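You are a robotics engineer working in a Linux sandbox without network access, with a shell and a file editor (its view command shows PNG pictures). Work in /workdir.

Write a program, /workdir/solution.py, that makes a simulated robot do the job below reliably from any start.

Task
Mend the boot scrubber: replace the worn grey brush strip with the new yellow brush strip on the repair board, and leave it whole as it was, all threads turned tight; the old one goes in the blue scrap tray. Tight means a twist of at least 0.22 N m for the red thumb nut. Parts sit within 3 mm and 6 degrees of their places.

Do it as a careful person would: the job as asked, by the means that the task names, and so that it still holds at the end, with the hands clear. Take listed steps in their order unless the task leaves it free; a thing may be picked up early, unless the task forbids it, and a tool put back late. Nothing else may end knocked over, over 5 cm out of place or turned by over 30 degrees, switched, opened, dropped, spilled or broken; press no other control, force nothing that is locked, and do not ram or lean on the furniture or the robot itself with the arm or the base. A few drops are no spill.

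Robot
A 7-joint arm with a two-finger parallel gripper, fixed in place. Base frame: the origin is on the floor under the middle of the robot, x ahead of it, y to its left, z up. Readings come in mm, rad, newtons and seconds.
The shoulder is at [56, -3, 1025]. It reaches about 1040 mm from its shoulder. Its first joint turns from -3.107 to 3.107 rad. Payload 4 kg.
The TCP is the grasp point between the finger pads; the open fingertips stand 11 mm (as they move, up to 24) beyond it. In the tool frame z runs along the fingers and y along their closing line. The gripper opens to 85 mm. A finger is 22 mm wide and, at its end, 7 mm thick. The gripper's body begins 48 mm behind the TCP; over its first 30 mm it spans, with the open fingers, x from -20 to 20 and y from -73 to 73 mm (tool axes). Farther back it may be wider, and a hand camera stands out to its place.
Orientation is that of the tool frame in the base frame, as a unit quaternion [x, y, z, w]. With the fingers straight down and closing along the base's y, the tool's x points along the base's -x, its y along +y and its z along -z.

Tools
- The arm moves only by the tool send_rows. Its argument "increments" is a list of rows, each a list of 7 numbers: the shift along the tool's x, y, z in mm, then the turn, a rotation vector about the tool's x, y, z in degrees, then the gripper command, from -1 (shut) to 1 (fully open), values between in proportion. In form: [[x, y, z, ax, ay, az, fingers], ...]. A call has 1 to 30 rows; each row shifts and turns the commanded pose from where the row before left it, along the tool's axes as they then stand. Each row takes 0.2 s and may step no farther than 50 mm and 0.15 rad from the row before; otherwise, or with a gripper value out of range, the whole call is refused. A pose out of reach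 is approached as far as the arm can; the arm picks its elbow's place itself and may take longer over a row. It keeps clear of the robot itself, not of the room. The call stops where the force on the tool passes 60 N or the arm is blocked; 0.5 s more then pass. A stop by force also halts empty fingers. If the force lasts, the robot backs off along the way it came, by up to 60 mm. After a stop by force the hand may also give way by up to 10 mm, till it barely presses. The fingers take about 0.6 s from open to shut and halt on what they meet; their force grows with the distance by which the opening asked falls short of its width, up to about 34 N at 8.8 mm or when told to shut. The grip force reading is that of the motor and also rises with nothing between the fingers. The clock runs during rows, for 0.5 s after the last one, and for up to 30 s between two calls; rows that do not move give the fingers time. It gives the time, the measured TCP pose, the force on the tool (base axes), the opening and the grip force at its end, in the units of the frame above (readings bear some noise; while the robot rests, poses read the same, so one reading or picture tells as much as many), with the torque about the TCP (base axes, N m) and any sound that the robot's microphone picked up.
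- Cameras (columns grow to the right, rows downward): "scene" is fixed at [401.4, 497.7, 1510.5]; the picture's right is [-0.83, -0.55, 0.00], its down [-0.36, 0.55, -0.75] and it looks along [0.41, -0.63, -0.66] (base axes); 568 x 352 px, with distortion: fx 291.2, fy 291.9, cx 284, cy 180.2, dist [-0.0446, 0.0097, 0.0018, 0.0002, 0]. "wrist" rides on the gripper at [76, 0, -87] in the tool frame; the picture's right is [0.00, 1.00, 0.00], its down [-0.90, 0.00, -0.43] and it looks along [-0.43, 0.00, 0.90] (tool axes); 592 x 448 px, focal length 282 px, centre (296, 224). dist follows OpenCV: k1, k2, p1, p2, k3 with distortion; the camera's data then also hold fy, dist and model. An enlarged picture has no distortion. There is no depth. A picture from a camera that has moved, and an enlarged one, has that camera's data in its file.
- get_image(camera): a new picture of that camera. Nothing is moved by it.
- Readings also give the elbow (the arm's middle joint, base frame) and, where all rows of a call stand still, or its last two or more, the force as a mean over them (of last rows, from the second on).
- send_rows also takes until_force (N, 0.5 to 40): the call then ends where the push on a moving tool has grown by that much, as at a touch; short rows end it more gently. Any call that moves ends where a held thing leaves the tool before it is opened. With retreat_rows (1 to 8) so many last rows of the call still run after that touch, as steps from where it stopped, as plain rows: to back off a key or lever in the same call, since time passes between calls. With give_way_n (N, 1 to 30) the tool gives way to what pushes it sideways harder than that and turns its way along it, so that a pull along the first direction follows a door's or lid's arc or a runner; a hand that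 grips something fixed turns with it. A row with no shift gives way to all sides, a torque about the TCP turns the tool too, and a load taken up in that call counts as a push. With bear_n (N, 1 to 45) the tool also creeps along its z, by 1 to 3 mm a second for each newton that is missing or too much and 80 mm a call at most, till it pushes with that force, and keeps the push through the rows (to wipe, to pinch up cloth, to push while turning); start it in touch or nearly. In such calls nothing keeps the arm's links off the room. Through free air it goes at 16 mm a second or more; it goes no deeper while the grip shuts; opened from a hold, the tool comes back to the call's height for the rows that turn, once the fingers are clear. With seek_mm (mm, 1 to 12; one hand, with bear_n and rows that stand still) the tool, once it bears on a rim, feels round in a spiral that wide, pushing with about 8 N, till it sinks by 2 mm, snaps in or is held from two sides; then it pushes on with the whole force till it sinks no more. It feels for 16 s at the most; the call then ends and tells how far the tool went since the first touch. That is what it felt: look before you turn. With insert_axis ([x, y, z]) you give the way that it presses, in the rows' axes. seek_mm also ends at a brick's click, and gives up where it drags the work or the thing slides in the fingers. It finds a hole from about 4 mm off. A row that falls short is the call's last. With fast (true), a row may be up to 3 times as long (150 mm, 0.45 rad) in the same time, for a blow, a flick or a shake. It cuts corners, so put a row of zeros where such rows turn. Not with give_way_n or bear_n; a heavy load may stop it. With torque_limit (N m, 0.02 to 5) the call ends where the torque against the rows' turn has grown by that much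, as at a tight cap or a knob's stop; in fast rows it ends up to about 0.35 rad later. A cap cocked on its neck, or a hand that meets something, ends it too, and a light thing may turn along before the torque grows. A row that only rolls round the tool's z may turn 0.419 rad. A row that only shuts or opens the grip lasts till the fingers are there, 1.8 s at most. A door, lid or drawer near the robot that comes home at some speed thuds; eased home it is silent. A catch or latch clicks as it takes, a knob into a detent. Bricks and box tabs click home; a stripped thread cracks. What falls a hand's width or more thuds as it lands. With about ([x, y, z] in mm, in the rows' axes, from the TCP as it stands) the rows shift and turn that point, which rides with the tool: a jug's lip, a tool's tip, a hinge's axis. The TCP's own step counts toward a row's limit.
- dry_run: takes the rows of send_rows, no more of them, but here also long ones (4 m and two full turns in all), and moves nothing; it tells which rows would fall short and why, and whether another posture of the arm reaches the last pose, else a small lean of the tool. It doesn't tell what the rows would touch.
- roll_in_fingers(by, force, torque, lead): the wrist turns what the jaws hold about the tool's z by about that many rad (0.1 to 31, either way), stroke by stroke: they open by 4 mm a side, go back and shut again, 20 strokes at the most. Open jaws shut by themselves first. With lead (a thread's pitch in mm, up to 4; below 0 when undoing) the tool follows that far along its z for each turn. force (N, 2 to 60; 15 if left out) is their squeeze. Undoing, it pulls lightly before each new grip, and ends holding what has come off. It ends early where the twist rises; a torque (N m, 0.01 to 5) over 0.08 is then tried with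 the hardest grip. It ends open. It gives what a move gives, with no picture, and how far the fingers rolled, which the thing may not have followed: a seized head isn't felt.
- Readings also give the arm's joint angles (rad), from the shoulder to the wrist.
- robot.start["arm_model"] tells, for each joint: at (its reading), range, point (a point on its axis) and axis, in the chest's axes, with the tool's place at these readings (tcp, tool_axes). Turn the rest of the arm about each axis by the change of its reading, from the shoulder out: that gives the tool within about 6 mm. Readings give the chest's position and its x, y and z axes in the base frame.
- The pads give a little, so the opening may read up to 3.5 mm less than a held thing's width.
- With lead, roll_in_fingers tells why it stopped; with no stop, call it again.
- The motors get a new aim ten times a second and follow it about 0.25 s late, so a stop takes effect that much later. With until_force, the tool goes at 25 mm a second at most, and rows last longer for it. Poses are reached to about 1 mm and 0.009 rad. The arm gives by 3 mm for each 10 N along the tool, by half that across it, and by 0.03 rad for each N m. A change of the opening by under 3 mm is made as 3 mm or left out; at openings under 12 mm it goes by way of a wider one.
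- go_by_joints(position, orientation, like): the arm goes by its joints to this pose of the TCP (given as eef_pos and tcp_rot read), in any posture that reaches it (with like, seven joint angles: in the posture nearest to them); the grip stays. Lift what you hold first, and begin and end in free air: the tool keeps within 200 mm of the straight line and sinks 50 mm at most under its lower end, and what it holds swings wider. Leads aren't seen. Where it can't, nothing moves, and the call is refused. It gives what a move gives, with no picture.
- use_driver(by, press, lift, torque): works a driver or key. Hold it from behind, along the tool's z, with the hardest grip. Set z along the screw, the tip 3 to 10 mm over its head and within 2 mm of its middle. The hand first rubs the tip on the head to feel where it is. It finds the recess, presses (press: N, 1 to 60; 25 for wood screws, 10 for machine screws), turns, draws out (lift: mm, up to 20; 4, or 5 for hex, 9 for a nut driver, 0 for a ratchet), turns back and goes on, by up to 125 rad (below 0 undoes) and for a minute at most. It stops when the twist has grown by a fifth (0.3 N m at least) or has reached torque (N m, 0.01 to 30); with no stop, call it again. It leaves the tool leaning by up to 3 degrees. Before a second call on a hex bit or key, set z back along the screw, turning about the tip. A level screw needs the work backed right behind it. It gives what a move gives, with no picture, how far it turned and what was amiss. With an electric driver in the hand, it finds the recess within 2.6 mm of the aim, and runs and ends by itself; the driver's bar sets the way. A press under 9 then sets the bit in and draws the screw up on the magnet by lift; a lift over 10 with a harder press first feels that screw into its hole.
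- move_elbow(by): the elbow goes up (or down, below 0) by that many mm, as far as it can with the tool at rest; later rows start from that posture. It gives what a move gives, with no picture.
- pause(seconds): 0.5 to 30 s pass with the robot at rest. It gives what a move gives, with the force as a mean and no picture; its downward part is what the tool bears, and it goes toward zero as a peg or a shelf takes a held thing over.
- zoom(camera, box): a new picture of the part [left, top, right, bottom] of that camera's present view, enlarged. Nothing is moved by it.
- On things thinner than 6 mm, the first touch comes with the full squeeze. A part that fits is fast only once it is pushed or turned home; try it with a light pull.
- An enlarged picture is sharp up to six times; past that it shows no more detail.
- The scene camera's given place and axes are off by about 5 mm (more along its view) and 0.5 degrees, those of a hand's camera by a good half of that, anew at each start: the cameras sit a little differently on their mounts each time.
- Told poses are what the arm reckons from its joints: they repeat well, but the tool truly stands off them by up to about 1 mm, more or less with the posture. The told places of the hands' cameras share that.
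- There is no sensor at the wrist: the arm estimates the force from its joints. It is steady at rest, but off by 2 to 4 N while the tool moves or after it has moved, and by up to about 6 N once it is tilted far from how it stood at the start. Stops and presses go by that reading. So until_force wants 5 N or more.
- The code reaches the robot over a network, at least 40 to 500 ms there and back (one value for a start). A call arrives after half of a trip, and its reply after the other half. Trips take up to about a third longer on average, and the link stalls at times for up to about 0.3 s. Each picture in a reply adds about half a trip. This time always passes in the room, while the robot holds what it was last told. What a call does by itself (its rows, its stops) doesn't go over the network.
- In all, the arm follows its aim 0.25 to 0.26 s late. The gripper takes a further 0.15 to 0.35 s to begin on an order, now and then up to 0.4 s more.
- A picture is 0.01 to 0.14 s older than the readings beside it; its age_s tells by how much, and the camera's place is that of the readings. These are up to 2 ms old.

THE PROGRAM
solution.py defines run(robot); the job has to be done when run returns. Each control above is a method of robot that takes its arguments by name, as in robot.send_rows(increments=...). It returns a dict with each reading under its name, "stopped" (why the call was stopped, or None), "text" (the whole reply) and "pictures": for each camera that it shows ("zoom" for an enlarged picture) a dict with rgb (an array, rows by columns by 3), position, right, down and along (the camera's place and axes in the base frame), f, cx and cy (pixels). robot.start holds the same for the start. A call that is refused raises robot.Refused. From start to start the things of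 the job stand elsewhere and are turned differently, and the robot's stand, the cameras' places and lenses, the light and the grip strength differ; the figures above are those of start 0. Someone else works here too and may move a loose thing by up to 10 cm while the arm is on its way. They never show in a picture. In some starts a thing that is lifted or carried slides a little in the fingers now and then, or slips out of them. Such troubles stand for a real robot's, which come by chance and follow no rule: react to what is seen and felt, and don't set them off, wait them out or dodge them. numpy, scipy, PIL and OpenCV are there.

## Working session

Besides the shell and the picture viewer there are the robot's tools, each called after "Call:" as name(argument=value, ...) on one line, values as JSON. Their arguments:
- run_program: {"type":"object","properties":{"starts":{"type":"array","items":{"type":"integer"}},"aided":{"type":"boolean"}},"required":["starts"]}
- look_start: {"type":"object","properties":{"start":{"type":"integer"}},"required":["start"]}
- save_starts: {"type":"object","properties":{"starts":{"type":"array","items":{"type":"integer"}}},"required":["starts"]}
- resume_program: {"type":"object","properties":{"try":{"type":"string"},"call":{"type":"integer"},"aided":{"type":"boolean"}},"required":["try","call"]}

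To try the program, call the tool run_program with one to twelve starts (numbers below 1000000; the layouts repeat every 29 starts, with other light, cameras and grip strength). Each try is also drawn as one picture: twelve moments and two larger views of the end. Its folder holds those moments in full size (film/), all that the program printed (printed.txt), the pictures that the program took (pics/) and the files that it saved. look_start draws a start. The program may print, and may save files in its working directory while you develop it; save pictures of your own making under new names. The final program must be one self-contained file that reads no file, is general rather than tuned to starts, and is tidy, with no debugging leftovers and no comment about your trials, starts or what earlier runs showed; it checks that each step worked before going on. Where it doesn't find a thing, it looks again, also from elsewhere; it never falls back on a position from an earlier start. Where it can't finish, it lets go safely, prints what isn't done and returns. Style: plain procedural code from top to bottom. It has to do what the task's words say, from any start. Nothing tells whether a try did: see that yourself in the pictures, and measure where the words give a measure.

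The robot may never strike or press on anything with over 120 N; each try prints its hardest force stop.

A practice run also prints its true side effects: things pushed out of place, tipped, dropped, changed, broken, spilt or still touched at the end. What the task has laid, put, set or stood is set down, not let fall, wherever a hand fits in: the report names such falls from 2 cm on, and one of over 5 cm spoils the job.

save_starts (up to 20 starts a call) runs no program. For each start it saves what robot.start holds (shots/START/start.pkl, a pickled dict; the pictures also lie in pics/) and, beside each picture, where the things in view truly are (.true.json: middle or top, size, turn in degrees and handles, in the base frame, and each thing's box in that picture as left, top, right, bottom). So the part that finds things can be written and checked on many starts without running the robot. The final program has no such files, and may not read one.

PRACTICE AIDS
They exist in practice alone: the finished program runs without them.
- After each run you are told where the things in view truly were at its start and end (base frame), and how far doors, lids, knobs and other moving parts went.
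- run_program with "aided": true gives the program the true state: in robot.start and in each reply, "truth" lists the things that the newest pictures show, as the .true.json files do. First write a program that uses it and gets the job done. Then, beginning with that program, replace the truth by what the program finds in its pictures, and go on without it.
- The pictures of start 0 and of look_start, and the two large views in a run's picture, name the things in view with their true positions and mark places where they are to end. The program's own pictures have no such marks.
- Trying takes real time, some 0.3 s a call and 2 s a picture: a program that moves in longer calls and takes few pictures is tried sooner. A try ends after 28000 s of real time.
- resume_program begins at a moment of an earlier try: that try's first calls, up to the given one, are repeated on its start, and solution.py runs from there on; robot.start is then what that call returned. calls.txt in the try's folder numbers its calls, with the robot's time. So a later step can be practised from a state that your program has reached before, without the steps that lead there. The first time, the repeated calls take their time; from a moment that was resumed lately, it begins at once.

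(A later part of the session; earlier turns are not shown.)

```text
truly, at the start (base frame, mm): yellow brush strip middle [569.0, -140.0, 786.0], turned -90.0 degrees; yellow brush strip middle [541.0, 60.0, 778.0], turned -178.0 degrees; yellow brush strip middle [677.0, -140.0, 786.0], turned -90.0 degrees; yellow brush strip middle [731.0, -140.0, 786.0], turned -90.0 degrees; black side brush middle [650.0, -56.0, 821.0], turned -90.0 degrees; black side brush middle [650.0, -225.0, 821.0], turned 90.0 degrees; red thumb nut middle [650.0, -45.0, 865.0], turned -90.0 degrees; red thumb nut middle [650.0, -235.0, 865.0], turned -90.0 degrees; worn grey brush strip middle [623.0, -140.0, 785.0], turned -90.0 degrees; scrap tray top [625.0, 138.0, 763.0], turned -90.0 degrees; boot scrubber frame middle [650.0, -140.0, 813.0], turned -90.0 degrees; repair board middle [625.0, -140.0, 754.0], turned -90.0 degrees; blue scrap tray middle [625.0, 138.0, 774.0], turned -90.0 degrees
truly, at the end (base frame, mm): yellow brush strip middle [600.0, -175.0, 786.0], turned -74.0 degrees; yellow brush strip middle [655.0, -159.0, 791.0], turned 108.0 degrees; yellow brush strip middle [704.0, -146.0, 786.0], turned -74.0 degrees; yellow brush strip middle [756.0, -131.0, 786.0], turned -74.0 degrees; black side brush middle [654.0, -72.0, 822.0], turned -74.0 degrees; black side brush middle [715.0, -242.0, 847.0], turned 12.0 degrees; red thumb nut middle [656.0, -14.0, 767.0], turned 125.0 degrees; red thumb nut middle [648.0, -237.0, 792.0], turned 99.0 degrees; worn grey brush strip middle [623.0, 139.0, 781.0], turned 0.0 degrees; scrap tray top [625.0, 139.0, 763.0], turned -91.0 degrees; repair board middle [625.0, -140.0, 754.0], turned -90.0 degrees; boot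 scrubber frame middle [678.0, -153.0, 813.0], turned -74.0 degrees; blue scrap tray middle [625.0, 139.0, 774.0], turned -91.0 degrees; boot scrubber leaflet middle [956.0, -17.0, 883.0], turned -97.0 degrees
 [648.6, -44.5, 881.1] q [0.169, 0.986, -0.002, 0.001] F [-0.3, 2.3, 1.6] T [-0.06, -0.14, 0.09] open 32.7 41.7 []
spin 131.5 t 650.2 pos [656.0, -41.8, 881.6] q [0.968, 0.252, 0.009, 0.0] F [0.9, -0.4, 0.0] T [0.01, 0.08, 0.0] open 32.7 41.3 ['stopped in row 7: the torque grew by the amount asked; the commanded pose is now the measured one']
      j7 0.586
spin 20.9 t 653.5 pos [661.7, -41.8, 882.4] q [0.997, 0.072, 0.022, -0.002] F [0.2, 0.1, -0.4] T [-0.14, -0.14, 0.03] open 32.7 41.5 ['stopped in row 8: the torque grew by the amount asked; the commanded pose is now the measured one']
      j7 0.269
go [650. -45. 880.] t 654.8 pos [661.7, -41.8, 882.5] q [0.997, 0.072, 0.022, -0.002] F [-0.4, 0.1, -0.2] T [-0.17, -0.12, 0.01] open 46.4 0.1 ['mean force: [-0.26, 0.08, -0.38]', 'heard: thud']
go [650. -45. 895.] t 655.7 pos [661.0, -41.9, 898.4] q [0.997, 0.072, 0.022, -0.002] F [0.6, -0.1, -1.0] T [0.0, 0.09, 0.03] open 46.4 0.2 []
go [590. -45. 915.] t 656.8 pos [599.9, -42.2, 915.5] q [0.997, 0.071, 0.023, -0.003] F [0.8, -0.9, -1.0] T [0.09, -0.03, 0.12] open 46.4 0.0 []
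spin 16.0 t 657.7 pos [599.6, -42.4, 915.4] q [0.997, -0.07, 0.022, -0.006] F [-0.2, -1.3, 0.6] T [0.06, -0.09, 0.0] open 46.4 0.3 []
      j7 0.11
SHOT nut_done 657.7 [('yellow br', [600.0, -175.0, 786.0], -74.0, 0), ('yellow br', [655.0, -159.0, 791.0], 108.0, 2), ('yellow br', [704.0, -146.0, 786.0], -74.0, 0), ('yellow br', [756.0, -131.0, 786.0], -74.0, 0), ('black sid', [654.0, -72.0, 822.0], -74.0, 1), ('black sid', [715.0, -242.0, 847.0], 12.0, 2), ('red thumb', [656.0, -14.0, 767.0], 125.0, 180), ('red thumb', [648.0, -237.0, 792.0], 99.0, 14), ('worn grey', [623.0, 139.0, 781.0], 0.0, 0), ('boot scru', [678.0, -153.0, 813.0], -74.0, 0), ('blue scra', [625.0, 139.0, 774.0], -91.0, 0)]
go [ 580. -140.  960.] t 659.5 pos [587.6, -137.5, 959.5] q [0.981, -0.001, 0.196, -0.003] F [-0.7, 0.3, -0.8] T [-0.12, -0.27, 0.05] open 46.4 0.1 []
SHOT frame3 659.5 [('yellow br', [600.0, -175.0, 786.0], -74.0, 0), ('yellow br', [655.0, -159.0, 791.0], 108.0, 2), ('yellow br', [704.0, -146.0, 786.0], -74.0, 0), ('yellow br', [756.0, -131.0, 786.0], -74.0, 0), ('black sid', [654.0, -72.0, 822.0], -74.0, 1), ('black sid', [715.0, -242.0, 847.0], 12.0, 2), ('red thumb', [656.0, -14.0, 767.0], 125.0, 180), ('red thumb', [648.0, -237.0, 792.0], 99.0, 14), ('worn grey', [623.0, 139.0, 781.0], 0.0, 0), ('boot scru', [678.0, -153.0, 813.0], -74.0, 0), ('blue scra', [625.0, 139.0, 774.0], -91.0, 0)]

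start 13: the program ran to its end; ended at 458 s after 237 calls; force stops 0; side effects: bs nut1 is still touched; picture: runs/016_start13/film.png
truly, at the start (base frame, mm): yellow brush strip middle [619.0, -90.0, 786.0], turned -90.0 degrees; yellow brush strip middle [675.0, 85.0, 778.0], turned 0.0 degrees; yellow brush strip middle [727.0, -90.0, 786.0], turned -90.0 degrees; yellow brush strip middle [781.0, -90.0, 786.0], turned -90.0 degrees; black side brush middle [700.0, -6.0, 821.0], turned -90.0 degrees; black side brush middle [700.0, -175.0, 821.0], turned 90.0 degrees; red thumb nut middle [700.0, 5.0, 865.0], turned -90.0 degrees; red thumb nut middle [700.0, -185.0, 865.0], turned -90.0 degrees; worn grey brush strip middle [673.0, -90.0, 785.0], turned -90.0 degrees; scrap tray top [675.0, 188.0, 763.0], turned -90.0 degrees; repair board middle [675.0, -90.0, 754.0], turned -90.0 degrees; boot scrubber frame middle [700.0, -90.0, 813.0], turned -90.0 degrees; beige rag middle [642.0, -569.0, 767.0], its own corners [[653.0, -575.0, 753.0], [725.0, -616.0, 753.0], [574.0, -672.0, 757.0], [570.0, -529.0, 753.0]], 38% lying open
truly, at the end (base frame, mm): yellow brush strip middle [618.0, -90.0, 786.0], turned -90.0 degrees; yellow brush strip middle [672.0, -91.0, 786.0], turned -90.0 degrees; yellow brush strip middle [727.0, -90.0, 786.0], turned -90.0 degrees; yellow brush strip middle [781.0, -90.0, 786.0], turned -90.0 degrees; black side brush middle [701.0, -6.0, 821.0], turned -90.0 degrees; black side brush middle [699.0, -175.0, 821.0], turned 90.0 degrees; red thumb nut middle [535.0, -46.0, 767.0], turned -105.0 degrees; red thumb nut middle [665.0, -187.0, 944.0], turned -87.0 degrees; worn grey brush strip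 middle [674.0, 187.0, 781.0], turned 0.0 degrees; scrap tray top [675.0, 188.0, 763.0], turned -90.0 degrees; boot scrubber frame middle [700.0, -90.0, 813.0], turned -90.0 degrees; repair board middle [675.0, -90.0, 754.0], turned -90.0 degrees; boot scrubber leaflet middle [1017.0, -52.0, 883.0], turned -89.0 degrees; black-bristled shoe brush middle [781.0, -531.0, 768.0], turned -108.0 degrees; blue scrap tray middle [675.0, 188.0, 774.0], turned -90.0 degrees; beige rag middle [642.0, -569.0, 767.0], its own corners [[653.0, -575.0, 753.0], [725.0, -616.0, 753.0], [574.0, -672.0, 757.0], [570.0, -529.0, 753.0]], 38% lying open
-0.1, -0.06, -0.05] open 34.1 40.2 ["stopped in row 6: the force on the tool changed by as much as was asked; the commanded pose now lies on the row's line, as far along as the tool got"]
go [ 699. -184.  895.] t 443.7 pos [696.7, -184.1, 895.1] q [0.271, 0.963, -0.001, -0.001] F [0.7, 0.5, -0.1] T [0.01, 0.03, -0.15] open 34.1 39.4 []
go [ 699. -184.  884.] t 445.6 pos [697.2, -184.3, 892.7] q [0.271, 0.963, -0.001, -0.001] F [0.2, 0.0, 0.6] T [-0.05, 0.1, -0.03] open 34.1 39.7 ["stopped in row 6: the force on the tool changed by as much as was asked; the commanded pose now lies on the row's line, as far along as the tool got"]
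go [ 701. -186.  895.] t 446.5 pos [698.8, -186.9, 894.5] q [0.271, 0.963, -0.001, -0.001] F [0.0, 0.3, -1.3] T [-0.1, 0.01, -0.06] open 34.1 39.5 []
go [ 701. -186.  884.] t 448.3 pos [698.8, -187.0, 892.6] q [0.271, 0.963, -0.001, -0.001] F [-0.5, 0.2, -0.2] T [-0.06, 0.01, 0.0] open 34.1 40.1 ["stopped in row 6: the force on the tool changed by as much as was asked; the commanded pose now lies on the row's line, as far along as the tool got"]
go [ 699. -186.  895.] t 449.1 pos [697.1, -187.2, 895.3] q [0.271, 0.962, -0.001, 0.0] F [0.4, 0.9, -0.3] T [-0.05, 0.01, -0.09] open 34.1 39.5 []
go [ 699. -186.  884.] t 451.0 pos [696.7, -186.4, 892.6] q [0.271, 0.963, 0.0, -0.001] F [0.4, 1.6, 0.1] T [-0.19, 0.08, -0.09] open 34.1 39.1 ["stopped in row 6: the force on the tool changed by as much as was asked; the commanded pose now lies on the row's line, as far along as the tool got"]
FAILED no nut hole
SHOT fail 451.0 [('yellow br', [672.0, -91.0, 786.0], -90.0, 0), ('black sid', [701.0, -6.0, 821.0], -90.0, 0), ('black sid', [699.0, -175.0, 821.0], 90.0, 0), ('red thumb', [535.0, -46.0, 767.0], -105.0, 0), ('red thumb', [696.0, -185.0, 875.0], 63.0, 3), ('worn grey', [674.0, 187.0, 781.0], 0.0, 0), ('boot scru', [700.0, -90.0, 813.0], -90.0, 0), ('blue scra', [675.0, 188.0, 774.0], -90.0, 0)]
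go [ 659. -186.  960.] t 457.7 pos [657.3, -186.7, 959.8] q [0.985, 0.001, 0.173, 0.001] F [1.6, 1.6, -1.7] T [-0.1, 0.13, -0.25] open 34.1 39.8 []
SHOT fail2 457.7 [('yellow br', [672.0, -91.0, 786.0], -90.0, 0), ('black sid', [701.0, -6.0, 821.0], -90.0, 0), ('black sid', [699.0, -175.0, 821.0], 90.0, 0), ('red thumb', [535.0, -46.0, 767.0], -105.0, 0), ('red thumb', [665.0, -187.0, 944.0], -87.0, 20), ('worn grey', [674.0, 187.0, 781.0], 0.0, 0), ('boot scru', [700.0, -90.0, 813.0], -90.0, 0), ('blue scra', [675.0, 188.0, 774.0], -90.0, 0)]

start 20: the program ran to its end; ended at 449 s after 237 calls; force stops 0; side effects: bs nut1 is still touched; picture: runs/016_start20/film.png
truly, at the start (base frame, mm): yellow brush strip middle [669.0, 10.0, 786.0], turned -90.0 degrees; yellow brush strip middle [725.0, 185.0, 778.0], turned 0.0 degrees; yellow brush strip middle [777.0, 10.0, 786.0], turned -90.0 degrees; yellow brush strip middle [831.0, 10.0, 786.0], turned -90.0 degrees; black side brush middle [750.0, 94.0, 821.0], turned -90.0 degrees; black side brush middle [750.0, -75.0, 821.0], turned 90.0 degrees; red thumb nut middle [750.0, 105.0, 865.0], turned -90.0 degrees; red thumb nut middle [750.0, -85.0, 865.0], turned -90.0 degrees; worn grey brush strip middle [723.0, 10.0, 785.0], turned -90.0 degrees; scrap tray top [725.0, 288.0, 763.0], turned -90.0 degrees
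truly, at the end (base frame, mm): yellow brush strip middle [668.0, 11.0, 786.0], turned -90.0 degrees; yellow brush strip middle [722.0, 12.0, 803.0], turned 91.0 degrees; yellow brush strip middle [777.0, 11.0, 786.0], turned -90.0 degrees; yellow brush strip middle [831.0, 11.0, 786.0], turned -90.0 degrees; black side brush middle [750.0, 94.0, 854.0], turned -87.0 degrees; black side brush middle [749.0, -74.0, 824.0], turned 91.0 degrees; red thumb nut middle [584.0, 55.0, 767.0], turned -105.0 degrees; red thumb nut middle [714.0, -84.0, 943.0], turned -103.0 degrees; worn grey brush strip middle [723.0, 289.0, 781.0], turned 180.0 degrees; scrap tray top [725.0, 288.0, 763.0], turned -90.0 degrees; boot scrubber frame middle [750.0, 10.0, 813.0], turned -90.0 degrees; repair board middle [725.0, 10.0, 754.0], turned -90.0 degrees; black-bristled shoe brush middle [831.0, -431.0, 768.0], turned -108.0 degrees; boot scrubber leaflet middle [1064.0, 108.0, 883.0], turned -85.0 degrees; blue scrap tray middle [725.0, 288.0, 774.0], turned -90.0 degrees; beige rag middle [692.0, -469.0, 767.0], its own corners [[703.0, -475.0, 753.0], [775.0, -516.0, 753.0], [624.0, -572.0, 757.0], [620.0, -429.0, 753.0]], 38% lying open
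-0.003, 0.0] F [-2.0, 1.2, 1.3] T [0.02, -0.33, -0.04] open 33.2 31.7 ["stopped in row 5: the force on the tool changed by as much as was asked; the commanded pose now lies on the row's line, as far along as the tool got"]
go [749. -84. 895.] t 434.7 pos [747.2, -83.5, 894.8] q [0.191, 0.982, -0.002, 0.001] F [-1.5, 0.1, 0.5] T [-0.13, -0.26, 0.03] open 33.2 32.3 []
go [749. -84. 884.] t 436.5 pos [746.9, -83.0, 893.1] q [0.191, 0.982, -0.003, 0.0] F [-1.9, -0.9, 1.8] T [0.19, -0.17, -0.09] open 33.2 31.7 ["stopped in row 6: the force on the tool changed by as much as was asked; the commanded pose now lies on the row's line, as far along as the tool got"]
go [751. -86. 895.] t 437.2 pos [749.0, -84.3, 894.6] q [0.19, 0.982, -0.002, 0.0] F [-1.1, -1.4, 0.1] T [0.23, -0.21, -0.22] open 33.2 31.5 []
go [751. -86. 884.] t 439.0 pos [748.8, -85.5, 892.9] q [0.191, 0.982, -0.003, 0.0] F [-1.2, -1.7, 1.2] T [0.25, -0.06, -0.13] open 33.2 31.0 ["stopped in row 6: the force on the tool changed by as much as was asked; the commanded pose now lies on the row's line, as far along as the tool got"]
go [749. -86. 895.] t 439.8 pos [747.1, -85.7, 895.6] q [0.191, 0.982, -0.002, 0.0] F [0.1, -1.0, 0.6] T [0.29, -0.08, 0.0] open 33.2 31.9 []
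go [749. -86. 884.] t 441.6 pos [746.7, -85.0, 893.2] q [0.191, 0.982, -0.003, -0.001] F [-0.3, -1.0, 1.7] T [0.21, -0.04, 0.09] open 33.2 32.1 ["stopped in row 6: the force on the tool changed by as much as was asked; the commanded pose now lies on the row's line, as far along as the tool got"]
FAILED no nut hole
SHOT fail 441.6 [('yellow br', [722.0, 12.0, 803.0], 91.0, 9), ('black sid', [750.0, 94.0, 854.0], -87.0, 2), ('black sid', [749.0, -74.0, 824.0], 91.0, 2), ('red thumb', [584.0, 55.0, 767.0], -105.0, 0), ('red thumb', [746.0, -83.0, 875.0], 53.0, 4), ('worn grey', [723.0, 289.0, 781.0], 180.0, 0), ('boot scru', [750.0, 10.0, 813.0], -90.0, 0), ('blue scra', [725.0, 288.0, 774.0], -90.0, 0)]
go [709. -86. 960.] t 448.3 pos [707.6, -84.6, 959.3] q [0.985, 0.001, 0.172, 0.002] F [0.8, 2.1, -1.2] T [-0.17, 0.01, -0.15] open 33.2 31.5 []
SHOT fail2 448.3 [('yellow br', [722.0, 12.0, 803.0], 91.0, 9), ('black sid', [750.0, 94.0, 854.0], -87.0, 2), ('black sid', [749.0, -74.0, 824.0], 91.0, 2), ('red thumb', [584.0, 55.0, 767.0], -105.0, 0), ('red thumb', [714.0, -84.0, 943.0], -103.0, 20), ('worn grey', [723.0, 289.0, 781.0], 180.0, 0), ('boot scru', [750.0, 10.0, 813.0], -90.0, 0), ('blue scra', [725.0, 288.0, 774.0], -90.0, 0)]

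start 22: the program ran to its end; ended at 502 s after 237 calls; force stops 0; side effects: bs nut1 is still touched; picture: runs/016_start22/film.png
truly, at the start (base frame, mm): yellow brush strip middle [619.0, -190.0, 786.0], turned -90.0 degrees; yellow brush strip middle [688.0, -34.0, 778.0], turned 177.0 degrees; yellow brush strip middle [727.0, -190.0, 786.0], turned -90.0 degrees; yellow brush strip middle [781.0, -190.0, 786.0], turned -90.0 degrees; black side brush middle [700.0, -106.0, 821.0], turned -90.0 degrees; black side brush middle [700.0, -275.0, 821.0], turned 90.0 degrees; red thumb nut middle [700.0, -95.0, 865.0], turned -90.0 degrees; red thumb nut middle [700.0, -285.0, 865.0], turned -90.0 degrees; worn grey brush strip middle [673.0, -190.0, 785.0], turned -90.0 degrees; scrap tray top [670.0, 59.0, 763.0], turned 84.0 degrees; repair board middle [675.0, -190.0, 754.0], turned -90.0 degrees; boot scrubber frame middle [700.0, -190.0, 813.0], turned -90.0 degrees; blue scrap tray middle [670.0, 59.0, 774.0], turned 84.0 degrees
truly, at the end (base frame, mm): yellow brush strip middle [618.0, -191.0, 786.0], turned -90.0 degrees; yellow brush strip middle [673.0, -191.0, 786.0], turned 90.0 degrees; yellow brush strip middle [727.0, -191.0, 786.0], turned -90.0 degrees; yellow brush strip middle [781.0, -191.0, 786.0], turned -90.0 degrees; black side brush middle [700.0, -106.0, 821.0], turned -90.0 degrees; black side brush middle [700.0, -276.0, 821.0], turned 90.0 degrees; red thumb nut middle [534.0, -146.0, 767.0], turned -96.0 degrees; red thumb nut middle [663.0, -287.0, 943.0], turned -77.0 degrees; worn grey brush strip middle [669.0, 57.0, 781.0], turned -6.0 degrees; scrap tray top [670.0, 59.0, 763.0], turned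 84.0 degrees; boot scrubber frame middle [700.0, -191.0, 813.0], turned -90.0 degrees; repair board middle [675.0, -190.0, 754.0], turned -90.0 degrees; boot scrubber leaflet middle [990.0, -191.0, 883.0], turned -87.0 degrees; blue scrap tray middle [670.0, 59.0, 774.0], turned 84.0 degrees; black-bristled shoe brush middle [781.0, -631.0, 768.0], turned -108.0 degrees; beige rag middle [642.0, -669.0, 767.0], its own corners [[653.0, -675.0, 753.0], [725.0, -716.0, 753.0], [574.0, -772.0, 757.0], [570.0, -629.0, 753.0]], 38% lying open
0.04, 0.02] open 32.8 38.3 ["stopped in row 5: the force on the tool changed by as much as was asked; the commanded pose now lies on the row's line, as far along as the tool got"]
go [ 699. -284.  895.] t 486.2 pos [696.5, -284.9, 895.1] q [0.335, 0.942, -0.003, 0.0] F [1.1, 0.1, -0.1] T [-0.02, 0.31, -0.01] open 32.8 38.3 []
go [ 699. -284.  884.] t 488.0 pos [696.8, -284.7, 893.0] q [0.335, 0.942, -0.003, 0.0] F [0.0, -0.4, 1.6] T [-0.05, 0.12, -0.06] open 32.8 37.4 ["stopped in row 5: the force on the tool changed by as much as was asked; the commanded pose now lies on the row's line, as far along as the tool got"]
go [ 701. -286.  895.] t 489.7 pos [698.1, -287.1, 896.2] q [0.335, 0.942, -0.003, 0.0] F [-0.3, 1.7, -1.3] T [-0.32, -0.05, -0.02] open 32.8 37.7 []
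go [ 701. -286.  884.] t 491.5 pos [698.4, -288.1, 893.1] q [0.335, 0.942, -0.003, -0.001] F [-0.9, 1.1, 2.2] T [-0.23, -0.1, -0.03] open 32.8 37.6 ["stopped in row 5: the force on the tool changed by as much as was asked; the commanded pose now lies on the row's line, as far along as the tool got"]
go [ 699. -286.  895.] t 492.4 pos [697.0, -286.7, 895.2] q [0.335, 0.942, -0.003, 0.0] F [-0.4, 1.0, -0.3] T [-0.14, -0.1, 0.0] open 32.8 37.1 []
go [ 699. -286.  884.] t 494.3 pos [696.9, -287.6, 892.9] q [0.335, 0.942, -0.003, -0.001] F [-1.1, 1.2, 1.2] T [-0.15, -0.04, -0.05] open 32.8 37.9 ["stopped in row 6: the force on the tool changed by as much as was asked; the commanded pose now lies on the row's line, as far along as the tool got"]
FAILED no nut hole
SHOT fail 494.3 [('yellow br', [673.0, -191.0, 786.0], 90.0, 0), ('black sid', [700.0, -106.0, 821.0], -90.0, 0), ('black sid', [700.0, -276.0, 821.0], 90.0, 0), ('red thumb', [534.0, -146.0, 767.0], -96.0, 0), ('red thumb', [696.0, -287.0, 875.0], 64.0, 1), ('worn grey', [669.0, 57.0, 781.0], -6.0, 0), ('boot scru', [700.0, -191.0, 813.0], -90.0, 0), ('blue scra', [670.0, 59.0, 774.0], 84.0, 0)]
go [ 659. -286.  960.] t 501.1 pos [656.4, -286.8, 959.7] q [0.985, -0.001, 0.172, 0.004] F [-0.9, 0.6, -0.3] T [-0.19, -0.05, -0.01] open 32.8 37.8 []
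SHOT fail2 501.1 [('yellow br', [673.0, -191.0, 786.0], 90.0, 0), ('black sid', [700.0, -106.0, 821.0], -90.0, 0), ('black sid', [700.0, -276.0, 821.0], 90.0, 0), ('red thumb', [534.0, -146.0, 767.0], -96.0, 0), ('red thumb', [663.0, -286.0, 943.0], -77.0, 20), ('worn grey', [669.0, 57.0, 781.0], -6.0, 0), ('boot scru', [700.0, -191.0, 813.0], -90.0, 0), ('blue scra', [670.0, 59.0, 774.0], 84.0, 0)]

start 23: the program ran to its end; ended at 382 s after 183 calls; force stops 0; side effects: none; picture: runs/016_start23/film.png
truly, at the start (base frame, mm): yellow brush strip middle [519.0, -140.0, 786.0], turned -90.0 degrees; yellow brush strip middle [499.0, 55.0, 778.0], turned -5.0 degrees; yellow brush strip middle [627.0, -140.0, 786.0], turned -90.0 degrees; yellow brush strip middle [681.0, -140.0, 786.0], turned -90.0 degrees; black side brush middle [600.0, -56.0, 821.0], turned -90.0 degrees; black side brush middle [600.0, -225.0, 821.0], turned 90.0 degrees; red thumb nut middle [600.0, -45.0, 865.0], turned -90.0 degrees; red thumb nut middle [600.0, -235.0, 865.0], turned -90.0 degrees; worn grey brush strip middle [573.0, -140.0, 785.0], turned -90.0 degrees; scrap tray top [575.0, 138.0, 763.0], turned -90.0 degrees; blue scrap tray middle [575.0, 138.0, 774.0], turned -90.0 degrees; yellow duster middle [498.0, 329.0, 767.0], its own corners [[406.0, 363.0, 751.0], [408.0, 280.0, 759.0], [590.0, 327.0, 751.0], [509.0, 434.0, 751.0]], 28% lying open
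truly, at the end (base frame, mm): yellow brush strip middle [518.0, -140.0, 786.0], turned -90.0 degrees; yellow brush strip middle [572.0, -142.0, 803.0], turned -90.0 degrees; yellow brush strip middle [626.0, -140.0, 786.0], turned -90.0 degrees; yellow brush strip middle [680.0, -140.0, 786.0], turned -90.0 degrees; black side brush middle [539.0, -412.0, 795.0], turned -90.0 degrees; black side brush middle [540.0, -315.0, 795.0], turned 90.0 degrees; red thumb nut middle [433.0, -96.0, 767.0], turned -103.0 degrees; red thumb nut middle [432.0, -185.0, 767.0], turned -75.0 degrees; worn grey brush strip middle [572.0, 137.0, 781.0], turned 0.0 degrees; scrap tray top [575.0, 138.0, 763.0], turned -90.0 degrees; beige rag middle [542.0, -619.0, 767.0], its own corners [[553.0, -625.0, 753.0], [625.0, -666.0, 753.0], [474.0, -722.0, 757.0], [470.0, -579.0, 753.0]], 38% lying open; black-bristled shoe brush middle [681.0, -581.0, 768.0], turned -108.0 degrees; boot scrubber frame middle [599.0, -140.0, 813.0], turned -90.0 degrees; repair board middle [575.0, -140.0, 754.0], turned -90.0 degrees; brass wire brush middle [672.0, -751.0, 760.0], turned -83.0 degrees; left black boot middle [876.0, -597.0, 835.0], turned 1.0 degrees
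, 0), ('blue scra', [575.0, 138.0, 774.0], -90.0, 0)]
go [ 520. -400.  960.] t 372.1 pos [519.4, -401.7, 961.1] q [0.985, 0.0, 0.173, 0.0] F [1.2, -0.3, -1.2] T [0.17, 0.18, 0.1] open 47.2 0.1 []
SHOT park_survey 372.1 [('yellow br', [572.0, -142.0, 803.0], -90.0, 9), ('black sid', [539.0, -411.0, 795.0], -90.0, 0), ('black sid', [540.0, -315.0, 795.0], 90.0, 0), ('red thumb', [433.0, -96.0, 767.0], -103.0, 0), ('red thumb', [432.0, -185.0, 767.0], -75.0, 0), ('worn grey', [572.0, 137.0, 781.0], 0.0, 0), ('boot scru', [599.0, -140.0, 813.0], -90.0, 0)]
go [ 540. -400.  900.] t 374.4 pos [539.0, -401.7, 901.5] q [0.991, 0.001, 0.131, 0.001] F [0.4, 1.0, 0.8] T [0.12, 0.21, 0.11] open 47.2 0.1 []
SHOT brush_parked 374.4 [('yellow br', [572.0, -142.0, 803.0], -90.0, 9), ('black sid', [539.0, -411.0, 795.0], -90.0, 0), ('black sid', [540.0, -315.0, 795.0], 90.0, 0), ('red thumb', [433.0, -96.0, 767.0], -103.0, 0), ('red thumb', [432.0, -185.0, 767.0], -75.0, 0), ('worn grey', [572.0, 137.0, 781.0], 0.0, 0), ('boot scru', [599.0, -140.0, 813.0], -90.0, 0)]
go [ 540. -400.  840.] t 375.8 pos [538.4, -401.7, 841.3] q [0.992, 0.001, 0.13, 0.001] F [0.3, 1.6, 0.9] T [-0.1, 0.09, 0.1] open 47.2 0.1 []
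go [ 540. -400.  840.] t 377.2 pos [538.4, -401.4, 841.7] q [0.991, 0.002, 0.131, 0.001] F [0.3, 2.4, 0.9] T [-0.18, 0.19, 0.01] open 30.1 42.6 ['mean force: [0.15, 2.02, 0.77]']
go [ 540. -400.  956.] t 378.5 pos [539.2, -401.2, 952.1] q [0.991, 0.001, 0.133, 0.002] F [1.6, 1.3, 0.7] T [-0.05, 0.18, 0.03] open 0.0 34.7 ['stopped in row 4: the held thing left the tool; the commanded pose is now the measured one']
FAILED lost
SHOT fail 378.5 [('yellow br', [572.0, -142.0, 803.0], -90.0, 9), ('black sid', [539.0, -412.0, 795.0], -90.0, 0), ('black sid', [540.0, -315.0, 795.0], 90.0, 0), ('red thumb', [433.0, -96.0, 767.0], -103.0, 0), ('red thumb', [432.0, -185.0, 767.0], -75.0, 0), ('worn grey', [572.0, 137.0, 781.0], 0.0, 0), ('boot scru', [599.0, -140.0, 813.0], -90.0, 0)]
go [ 500. -400.  960.] t 381.4 pos [499.4, -400.5, 960.8] q [0.985, 0.001, 0.175, 0.001] F [1.5, 1.9, -0.9] T [-0.11, 0.15, 0.09] open 0.0 34.8 []
SHOT fail2 381.4 [('yellow br', [572.0, -142.0, 803.0], -90.0, 9), ('black sid', [539.0, -412.0, 795.0], -90.0, 0), ('black sid', [540.0, -315.0, 795.0], 90.0, 0), ('red thumb', [433.0, -96.0, 767.0], -103.0, 0), ('red thumb', [432.0, -185.0, 767.0], -75.0, 0), ('worn grey', [572.0, 137.0, 781.0], 0.0, 0), ('boot scru', [599.0, -140.0, 813.0], -90.0, 0)]

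start 26: the program ran to its end; ended at 620 s after 288 calls; force stops 0; side effects: bs pan was pushed out of place; picture: runs/016_start26/film.png
truly, at the start (base frame, mm): yellow brush strip middle [569.0, -40.0, 786.0], turned -90.0 degrees; yellow brush strip middle [592.0, 140.0, 778.0], turned 0.0 degrees; yellow brush strip middle [677.0, -40.0, 786.0], turned -90.0 degrees; yellow brush strip middle [731.0, -40.0, 786.0], turned -90.0 degrees; black side brush middle [650.0, 44.0, 821.0], turned -90.0 degrees; black side brush middle [650.0, -125.0, 821.0], turned 90.0 degrees; red thumb nut middle [650.0, 55.0, 865.0], turned -90.0 degrees; red thumb nut middle [650.0, -135.0, 865.0], turned -90.0 degrees; worn grey brush strip middle [623.0, -40.0, 785.0], turned -90.0 degrees; scrap tray top [625.0, 238.0, 763.0], turned -90.0 degrees; boot scrubber frame middle [650.0, -40.0, 813.0], turned -90.0 degrees; repair board middle [625.0, -40.0, 754.0], turned -90.0 degrees
truly, at the end (base frame, mm): yellow brush strip middle [616.0, -24.0, 786.0], turned -81.0 degrees; yellow brush strip middle [672.0, -14.0, 791.0], turned -79.0 degrees; yellow brush strip middle [722.0, -8.0, 786.0], turned -81.0 degrees; yellow brush strip middle [775.0, 2.0, 786.0], turned -81.0 degrees; black side brush middle [684.0, 73.0, 822.0], turned -82.0 degrees; black side brush middle [708.0, -94.0, 829.0], turned 98.0 degrees; red thumb nut middle [483.0, 8.0, 767.0], turned -101.0 degrees; red thumb nut middle [510.0, 123.0, 776.0], turned -69.0 degrees; worn grey brush strip middle [624.0, 237.0, 781.0], turned 0.0 degrees; scrap tray top [625.0, 239.0, 763.0], turned -90.0 degrees; boot scrubber frame middle [696.0, -11.0, 813.0], turned -81.0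 degrees; repair board middle [625.0, -40.0, 754.0], turned -90.0 degrees; blue scrap tray middle [625.0, 239.0, 774.0], turned -90.0 degrees; boot scrubber leaflet middle [960.0, 3.0, 883.0], turned -86.0 degrees; black polish lid middle [760.0, 360.0, 764.0], turned -80.0 degrees; black polish tin middle [760.0, 360.0, 758.0], turned -80.0 degrees
low br', [775.0, 2.0, 786.0], -81.0, 0), ('black sid', [684.0, 73.0, 822.0], -82.0, 1), ('black sid', [708.0, -94.0, 829.0], 98.0, 0), ('red thumb', [484.0, 5.0, 767.0], -105.0, 0), ('red thumb', [509.0, 123.0, 776.0], -69.0, 90), ('worn grey', [624.0, 237.0, 781.0], 0.0, 0), ('boot scru', [696.0, -11.0, 813.0], -81.0, 0), ('blue scra', [625.0, 239.0, 774.0], -90.0, 0)]
go [485.   5. 785.] t 599.6 pos [478.8, -9.1, 782.6] q [1.0, -0.006, -0.007, 0.001] F [1.3, 1.0, 6.7] T [0.31, 0.09, 0.05] open 52.8 3.4 []
go [485.   5. 785.] t 605.2 pos [478.9, -14.4, 783.5] q [1.0, -0.01, -0.005, 0.009] F [0.7, -5.1, 9.6] T [-0.09, -0.07, 0.04] open 25.5 24.2 ['mean force: [0.51, -5.12, 9.48]']
go [485.   5. 896.] t 606.5 pos [478.5, -8.9, 890.5] q [1.0, -0.008, -0.009, 0.004] F [0.7, -0.5, -0.3] T [0.21, 0.23, -0.05] open 0.0 27.0 []
go [590.  55. 896.] t 608.6 pos [584.0, 39.3, 888.5] q [0.999, 0.039, -0.006, 0.006] F [0.9, -1.3, -0.6] T [0.34, 0.1, 0.06] open 0.0 27.5 []
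spin -165.0 t 611.7 pos [583.3, 38.6, 888.7] q [0.092, 0.996, -0.007, -0.006] F [0.4, -0.3, -1.1] T [0.1, 0.12, 0.15] open 0.0 28.4 []
      j7 2.227
go [650.  55. 896.] t 613.1 pos [643.6, 38.7, 887.2] q [0.092, 0.996, -0.007, -0.006] F [0.4, -1.8, -0.5] T [0.3, 0.0, 0.15] open 0.0 27.5 []
FAILED lost
SHOT fail 613.1 [('yellow br', [616.0, -24.0, 786.0], -81.0, 0), ('yellow br', [672.0, -14.0, 791.0], -79.0, 2), ('yellow br', [722.0, -8.0, 786.0], -81.0, 0), ('yellow br', [775.0, 2.0, 786.0], -81.0, 0), ('black sid', [684.0, 73.0, 822.0], -82.0, 1), ('black sid', [708.0, -94.0, 829.0], 98.0, 1), ('red thumb', [483.0, 8.0, 767.0], -101.0, 0), ('red thumb', [510.0, 123.0, 776.0], -69.0, 90), ('worn grey', [624.0, 237.0, 781.0], 0.0, 0), ('boot scru', [696.0, -11.0, 813.0], -81.0, 0), ('blue scra', [625.0, 239.0, 774.0], -90.0, 0)]
go [610.  55. 960.] t 619.9 pos [604.6, 39.4, 951.8] q [0.986, -0.009, 0.168, 0.007] F [0.5, -0.5, -1.3] T [0.13, 0.06, -0.22] open 0.0 27.8 []
SHOT fail2 619.9 [('yellow br', [616.0, -24.0, 786.0], -81.0, 0), ('yellow br', [672.0, -14.0, 791.0], -79.0, 2), ('yellow br', [722.0, -8.0, 786.0], -81.0, 0), ('yellow br', [775.0, 2.0, 786.0], -81.0, 0), ('black sid', [684.0, 73.0, 822.0], -82.0, 1), ('black sid', [708.0, -94.0, 829.0], 98.0, 1), ('red thumb', [483.0, 8.0, 767.0], -101.0, 0), ('red thumb', [510.0, 123.0, 776.0], -69.0, 90), ('worn grey', [624.0, 237.0, 781.0], 0.0, 0), ('boot scru', [696.0, -11.0, 813.0], -81.0, 0), ('blue scra', [625.0, 239.0, 774.0], -90.0, 0)]

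start 28: the program ran to its end; ended at 395 s after 196 calls; force stops 0; side effects: bs side0 is still touched; picture: runs/016_start28/film.png
truly, at the start (base frame, mm): yellow brush strip middle [619.0, -190.0, 786.0], turned -90.0 degrees; yellow brush strip middle [675.0, -15.0, 778.0], turned 0.0 degrees; yellow brush strip middle [727.0, -190.0, 786.0], turned -90.0 degrees; yellow brush strip middle [781.0, -190.0, 786.0], turned -90.0 degrees; black side brush middle [700.0, -106.0, 821.0], turned -90.0 degrees; black side brush middle [700.0, -275.0, 821.0], turned 90.0 degrees; red thumb nut middle [700.0, -95.0, 865.0], turned -90.0 degrees; red thumb nut middle [700.0, -285.0, 865.0], turned -90.0 degrees; worn grey brush strip middle [673.0, -190.0, 785.0], turned -90.0 degrees; scrap tray top [675.0, 88.0, 763.0], turned -90.0 degrees
truly, at the end (base frame, mm): yellow brush strip middle [618.0, -191.0, 786.0], turned -90.0 degrees; yellow brush strip middle [672.0, -192.0, 803.0], turned -90.0 degrees; yellow brush strip middle [727.0, -191.0, 786.0], turned -90.0 degrees; yellow brush strip middle [781.0, -191.0, 786.0], turned -90.0 degrees; black side brush middle [749.0, -109.0, 895.0], turned -90.0 degrees; black side brush middle [639.0, -366.0, 795.0], turned 90.0 degrees; red thumb nut middle [534.0, -147.0, 767.0], turned -99.0 degrees; red thumb nut middle [534.0, -237.0, 767.0], turned -75.0 degrees; worn grey brush strip middle [673.0, 85.0, 781.0], turned 0.0 degrees; scrap tray top [675.0, 87.0, 763.0], turned -90.0 degrees; boot scrubber frame middle [700.0, -191.0, 813.0], turned -90.0 degrees; repair board middle [675.0, -191.0, 754.0], turned -90.0 degrees; blue scrap tray middle [675.0, 87.0, 774.0], turned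 -90.0 degrees; boot scrubber leaflet middle [1008.0, -136.0, 883.0], turned -92.0 degrees; black polish lid middle [810.0, 210.0, 764.0], turned -80.0 degrees; black polish tin middle [810.0, 210.0, 758.0], turned -80.0 degrees
] F [1.7, 0.4, -2.3] T [0.12, 0.22, 0.26] open 29.9 34.3 ["stopped in row 7: the force on the tool changed by as much as was asked; the commanded pose now lies on the row's line, as far along as the tool got"]
go [698.5 -95.  951. ] t 385.2 pos [697.8, -96.8, 950.8] q [0.991, 0.0, 0.131, 0.003] F [0.7, -0.7, -2.9] T [0.08, 0.36, 0.16] open 29.9 34.1 []
go [698.5 -95.  938. ] t 386.6 pos [698.5, -96.7, 950.4] q [0.991, 0.0, 0.132, 0.003] F [1.8, -1.8, -0.8] T [0.28, 0.29, 0.18] open 29.9 33.5 ["stopped in row 4: the force on the tool changed by as much as was asked; the commanded pose now lies on the row's line, as far along as the tool got"]
go [700.  -93.5 951. ] t 387.4 pos [699.3, -96.0, 950.1] q [0.992, 0.0, 0.13, 0.003] F [0.5, -2.0, -1.2] T [0.25, 0.2, 0.29] open 29.9 33.5 []
go [700.  -93.5 938. ] t 388.9 pos [700.1, -95.5, 950.2] q [0.991, 0.0, 0.131, 0.002] F [1.1, -2.0, -0.2] T [0.32, 0.25, 0.39] open 29.9 33.7 ["stopped in row 5: the force on the tool changed by as much as was asked; the commanded pose now lies on the row's line, as far along as the tool got"]
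go [700.  -96.5 951. ] t 390.4 pos [699.6, -98.2, 950.3] q [0.991, 0.0, 0.13, 0.002] F [-0.5, -1.8, -2.8] T [0.39, 0.12, 0.14] open 29.9 34.3 []
go [700.  -96.5 938. ] t 391.8 pos [699.8, -98.1, 950.2] q [0.991, 0.0, 0.131, 0.002] F [-0.1, -1.3, -1.9] T [0.28, 0.02, 0.18] open 29.9 33.3 ["stopped in row 4: the force on the tool changed by as much as was asked; the commanded pose now lies on the row's line, as far along as the tool got"]
FAILED no hole
SHOT fail 391.8 [('yellow br', [672.0, -192.0, 803.0], -90.0, 9), ('black sid', [785.0, -110.0, 879.0], -90.0, 17), ('black sid', [639.0, -366.0, 795.0], 90.0, 0), ('red thumb', [534.0, -147.0, 767.0], -99.0, 0), ('red thumb', [534.0, -237.0, 767.0], -75.0, 0), ('worn grey', [673.0, 85.0, 781.0], 0.0, 0), ('boot scru', [700.0, -191.0, 813.0], -90.0, 0), ('blue scra', [675.0, 87.0, 774.0], -90.0, 0)]
go [660.  -96.5 960. ] t 394.4 pos [659.4, -97.0, 959.5] q [0.985, -0.001, 0.172, 0.001] F [-0.5, -2.0, -3.5] T [0.41, 0.14, 0.01] open 29.9 34.1 []
SHOT fail2 394.4 [('yellow br', [672.0, -192.0, 803.0], -90.0, 9), ('black sid', [749.0, -109.0, 895.0], -90.0, 13), ('black sid', [639.0, -366.0, 795.0], 90.0, 0), ('red thumb', [534.0, -147.0, 767.0], -99.0, 0), ('red thumb', [534.0, -237.0, 767.0], -75.0, 0), ('worn grey', [673.0, 85.0, 781.0], 0.0, 0), ('boot scru', [700.0, -191.0, 813.0], -90.0, 0), ('blue scra', [675.0, 87.0, 774.0], -90.0, 0)]
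```

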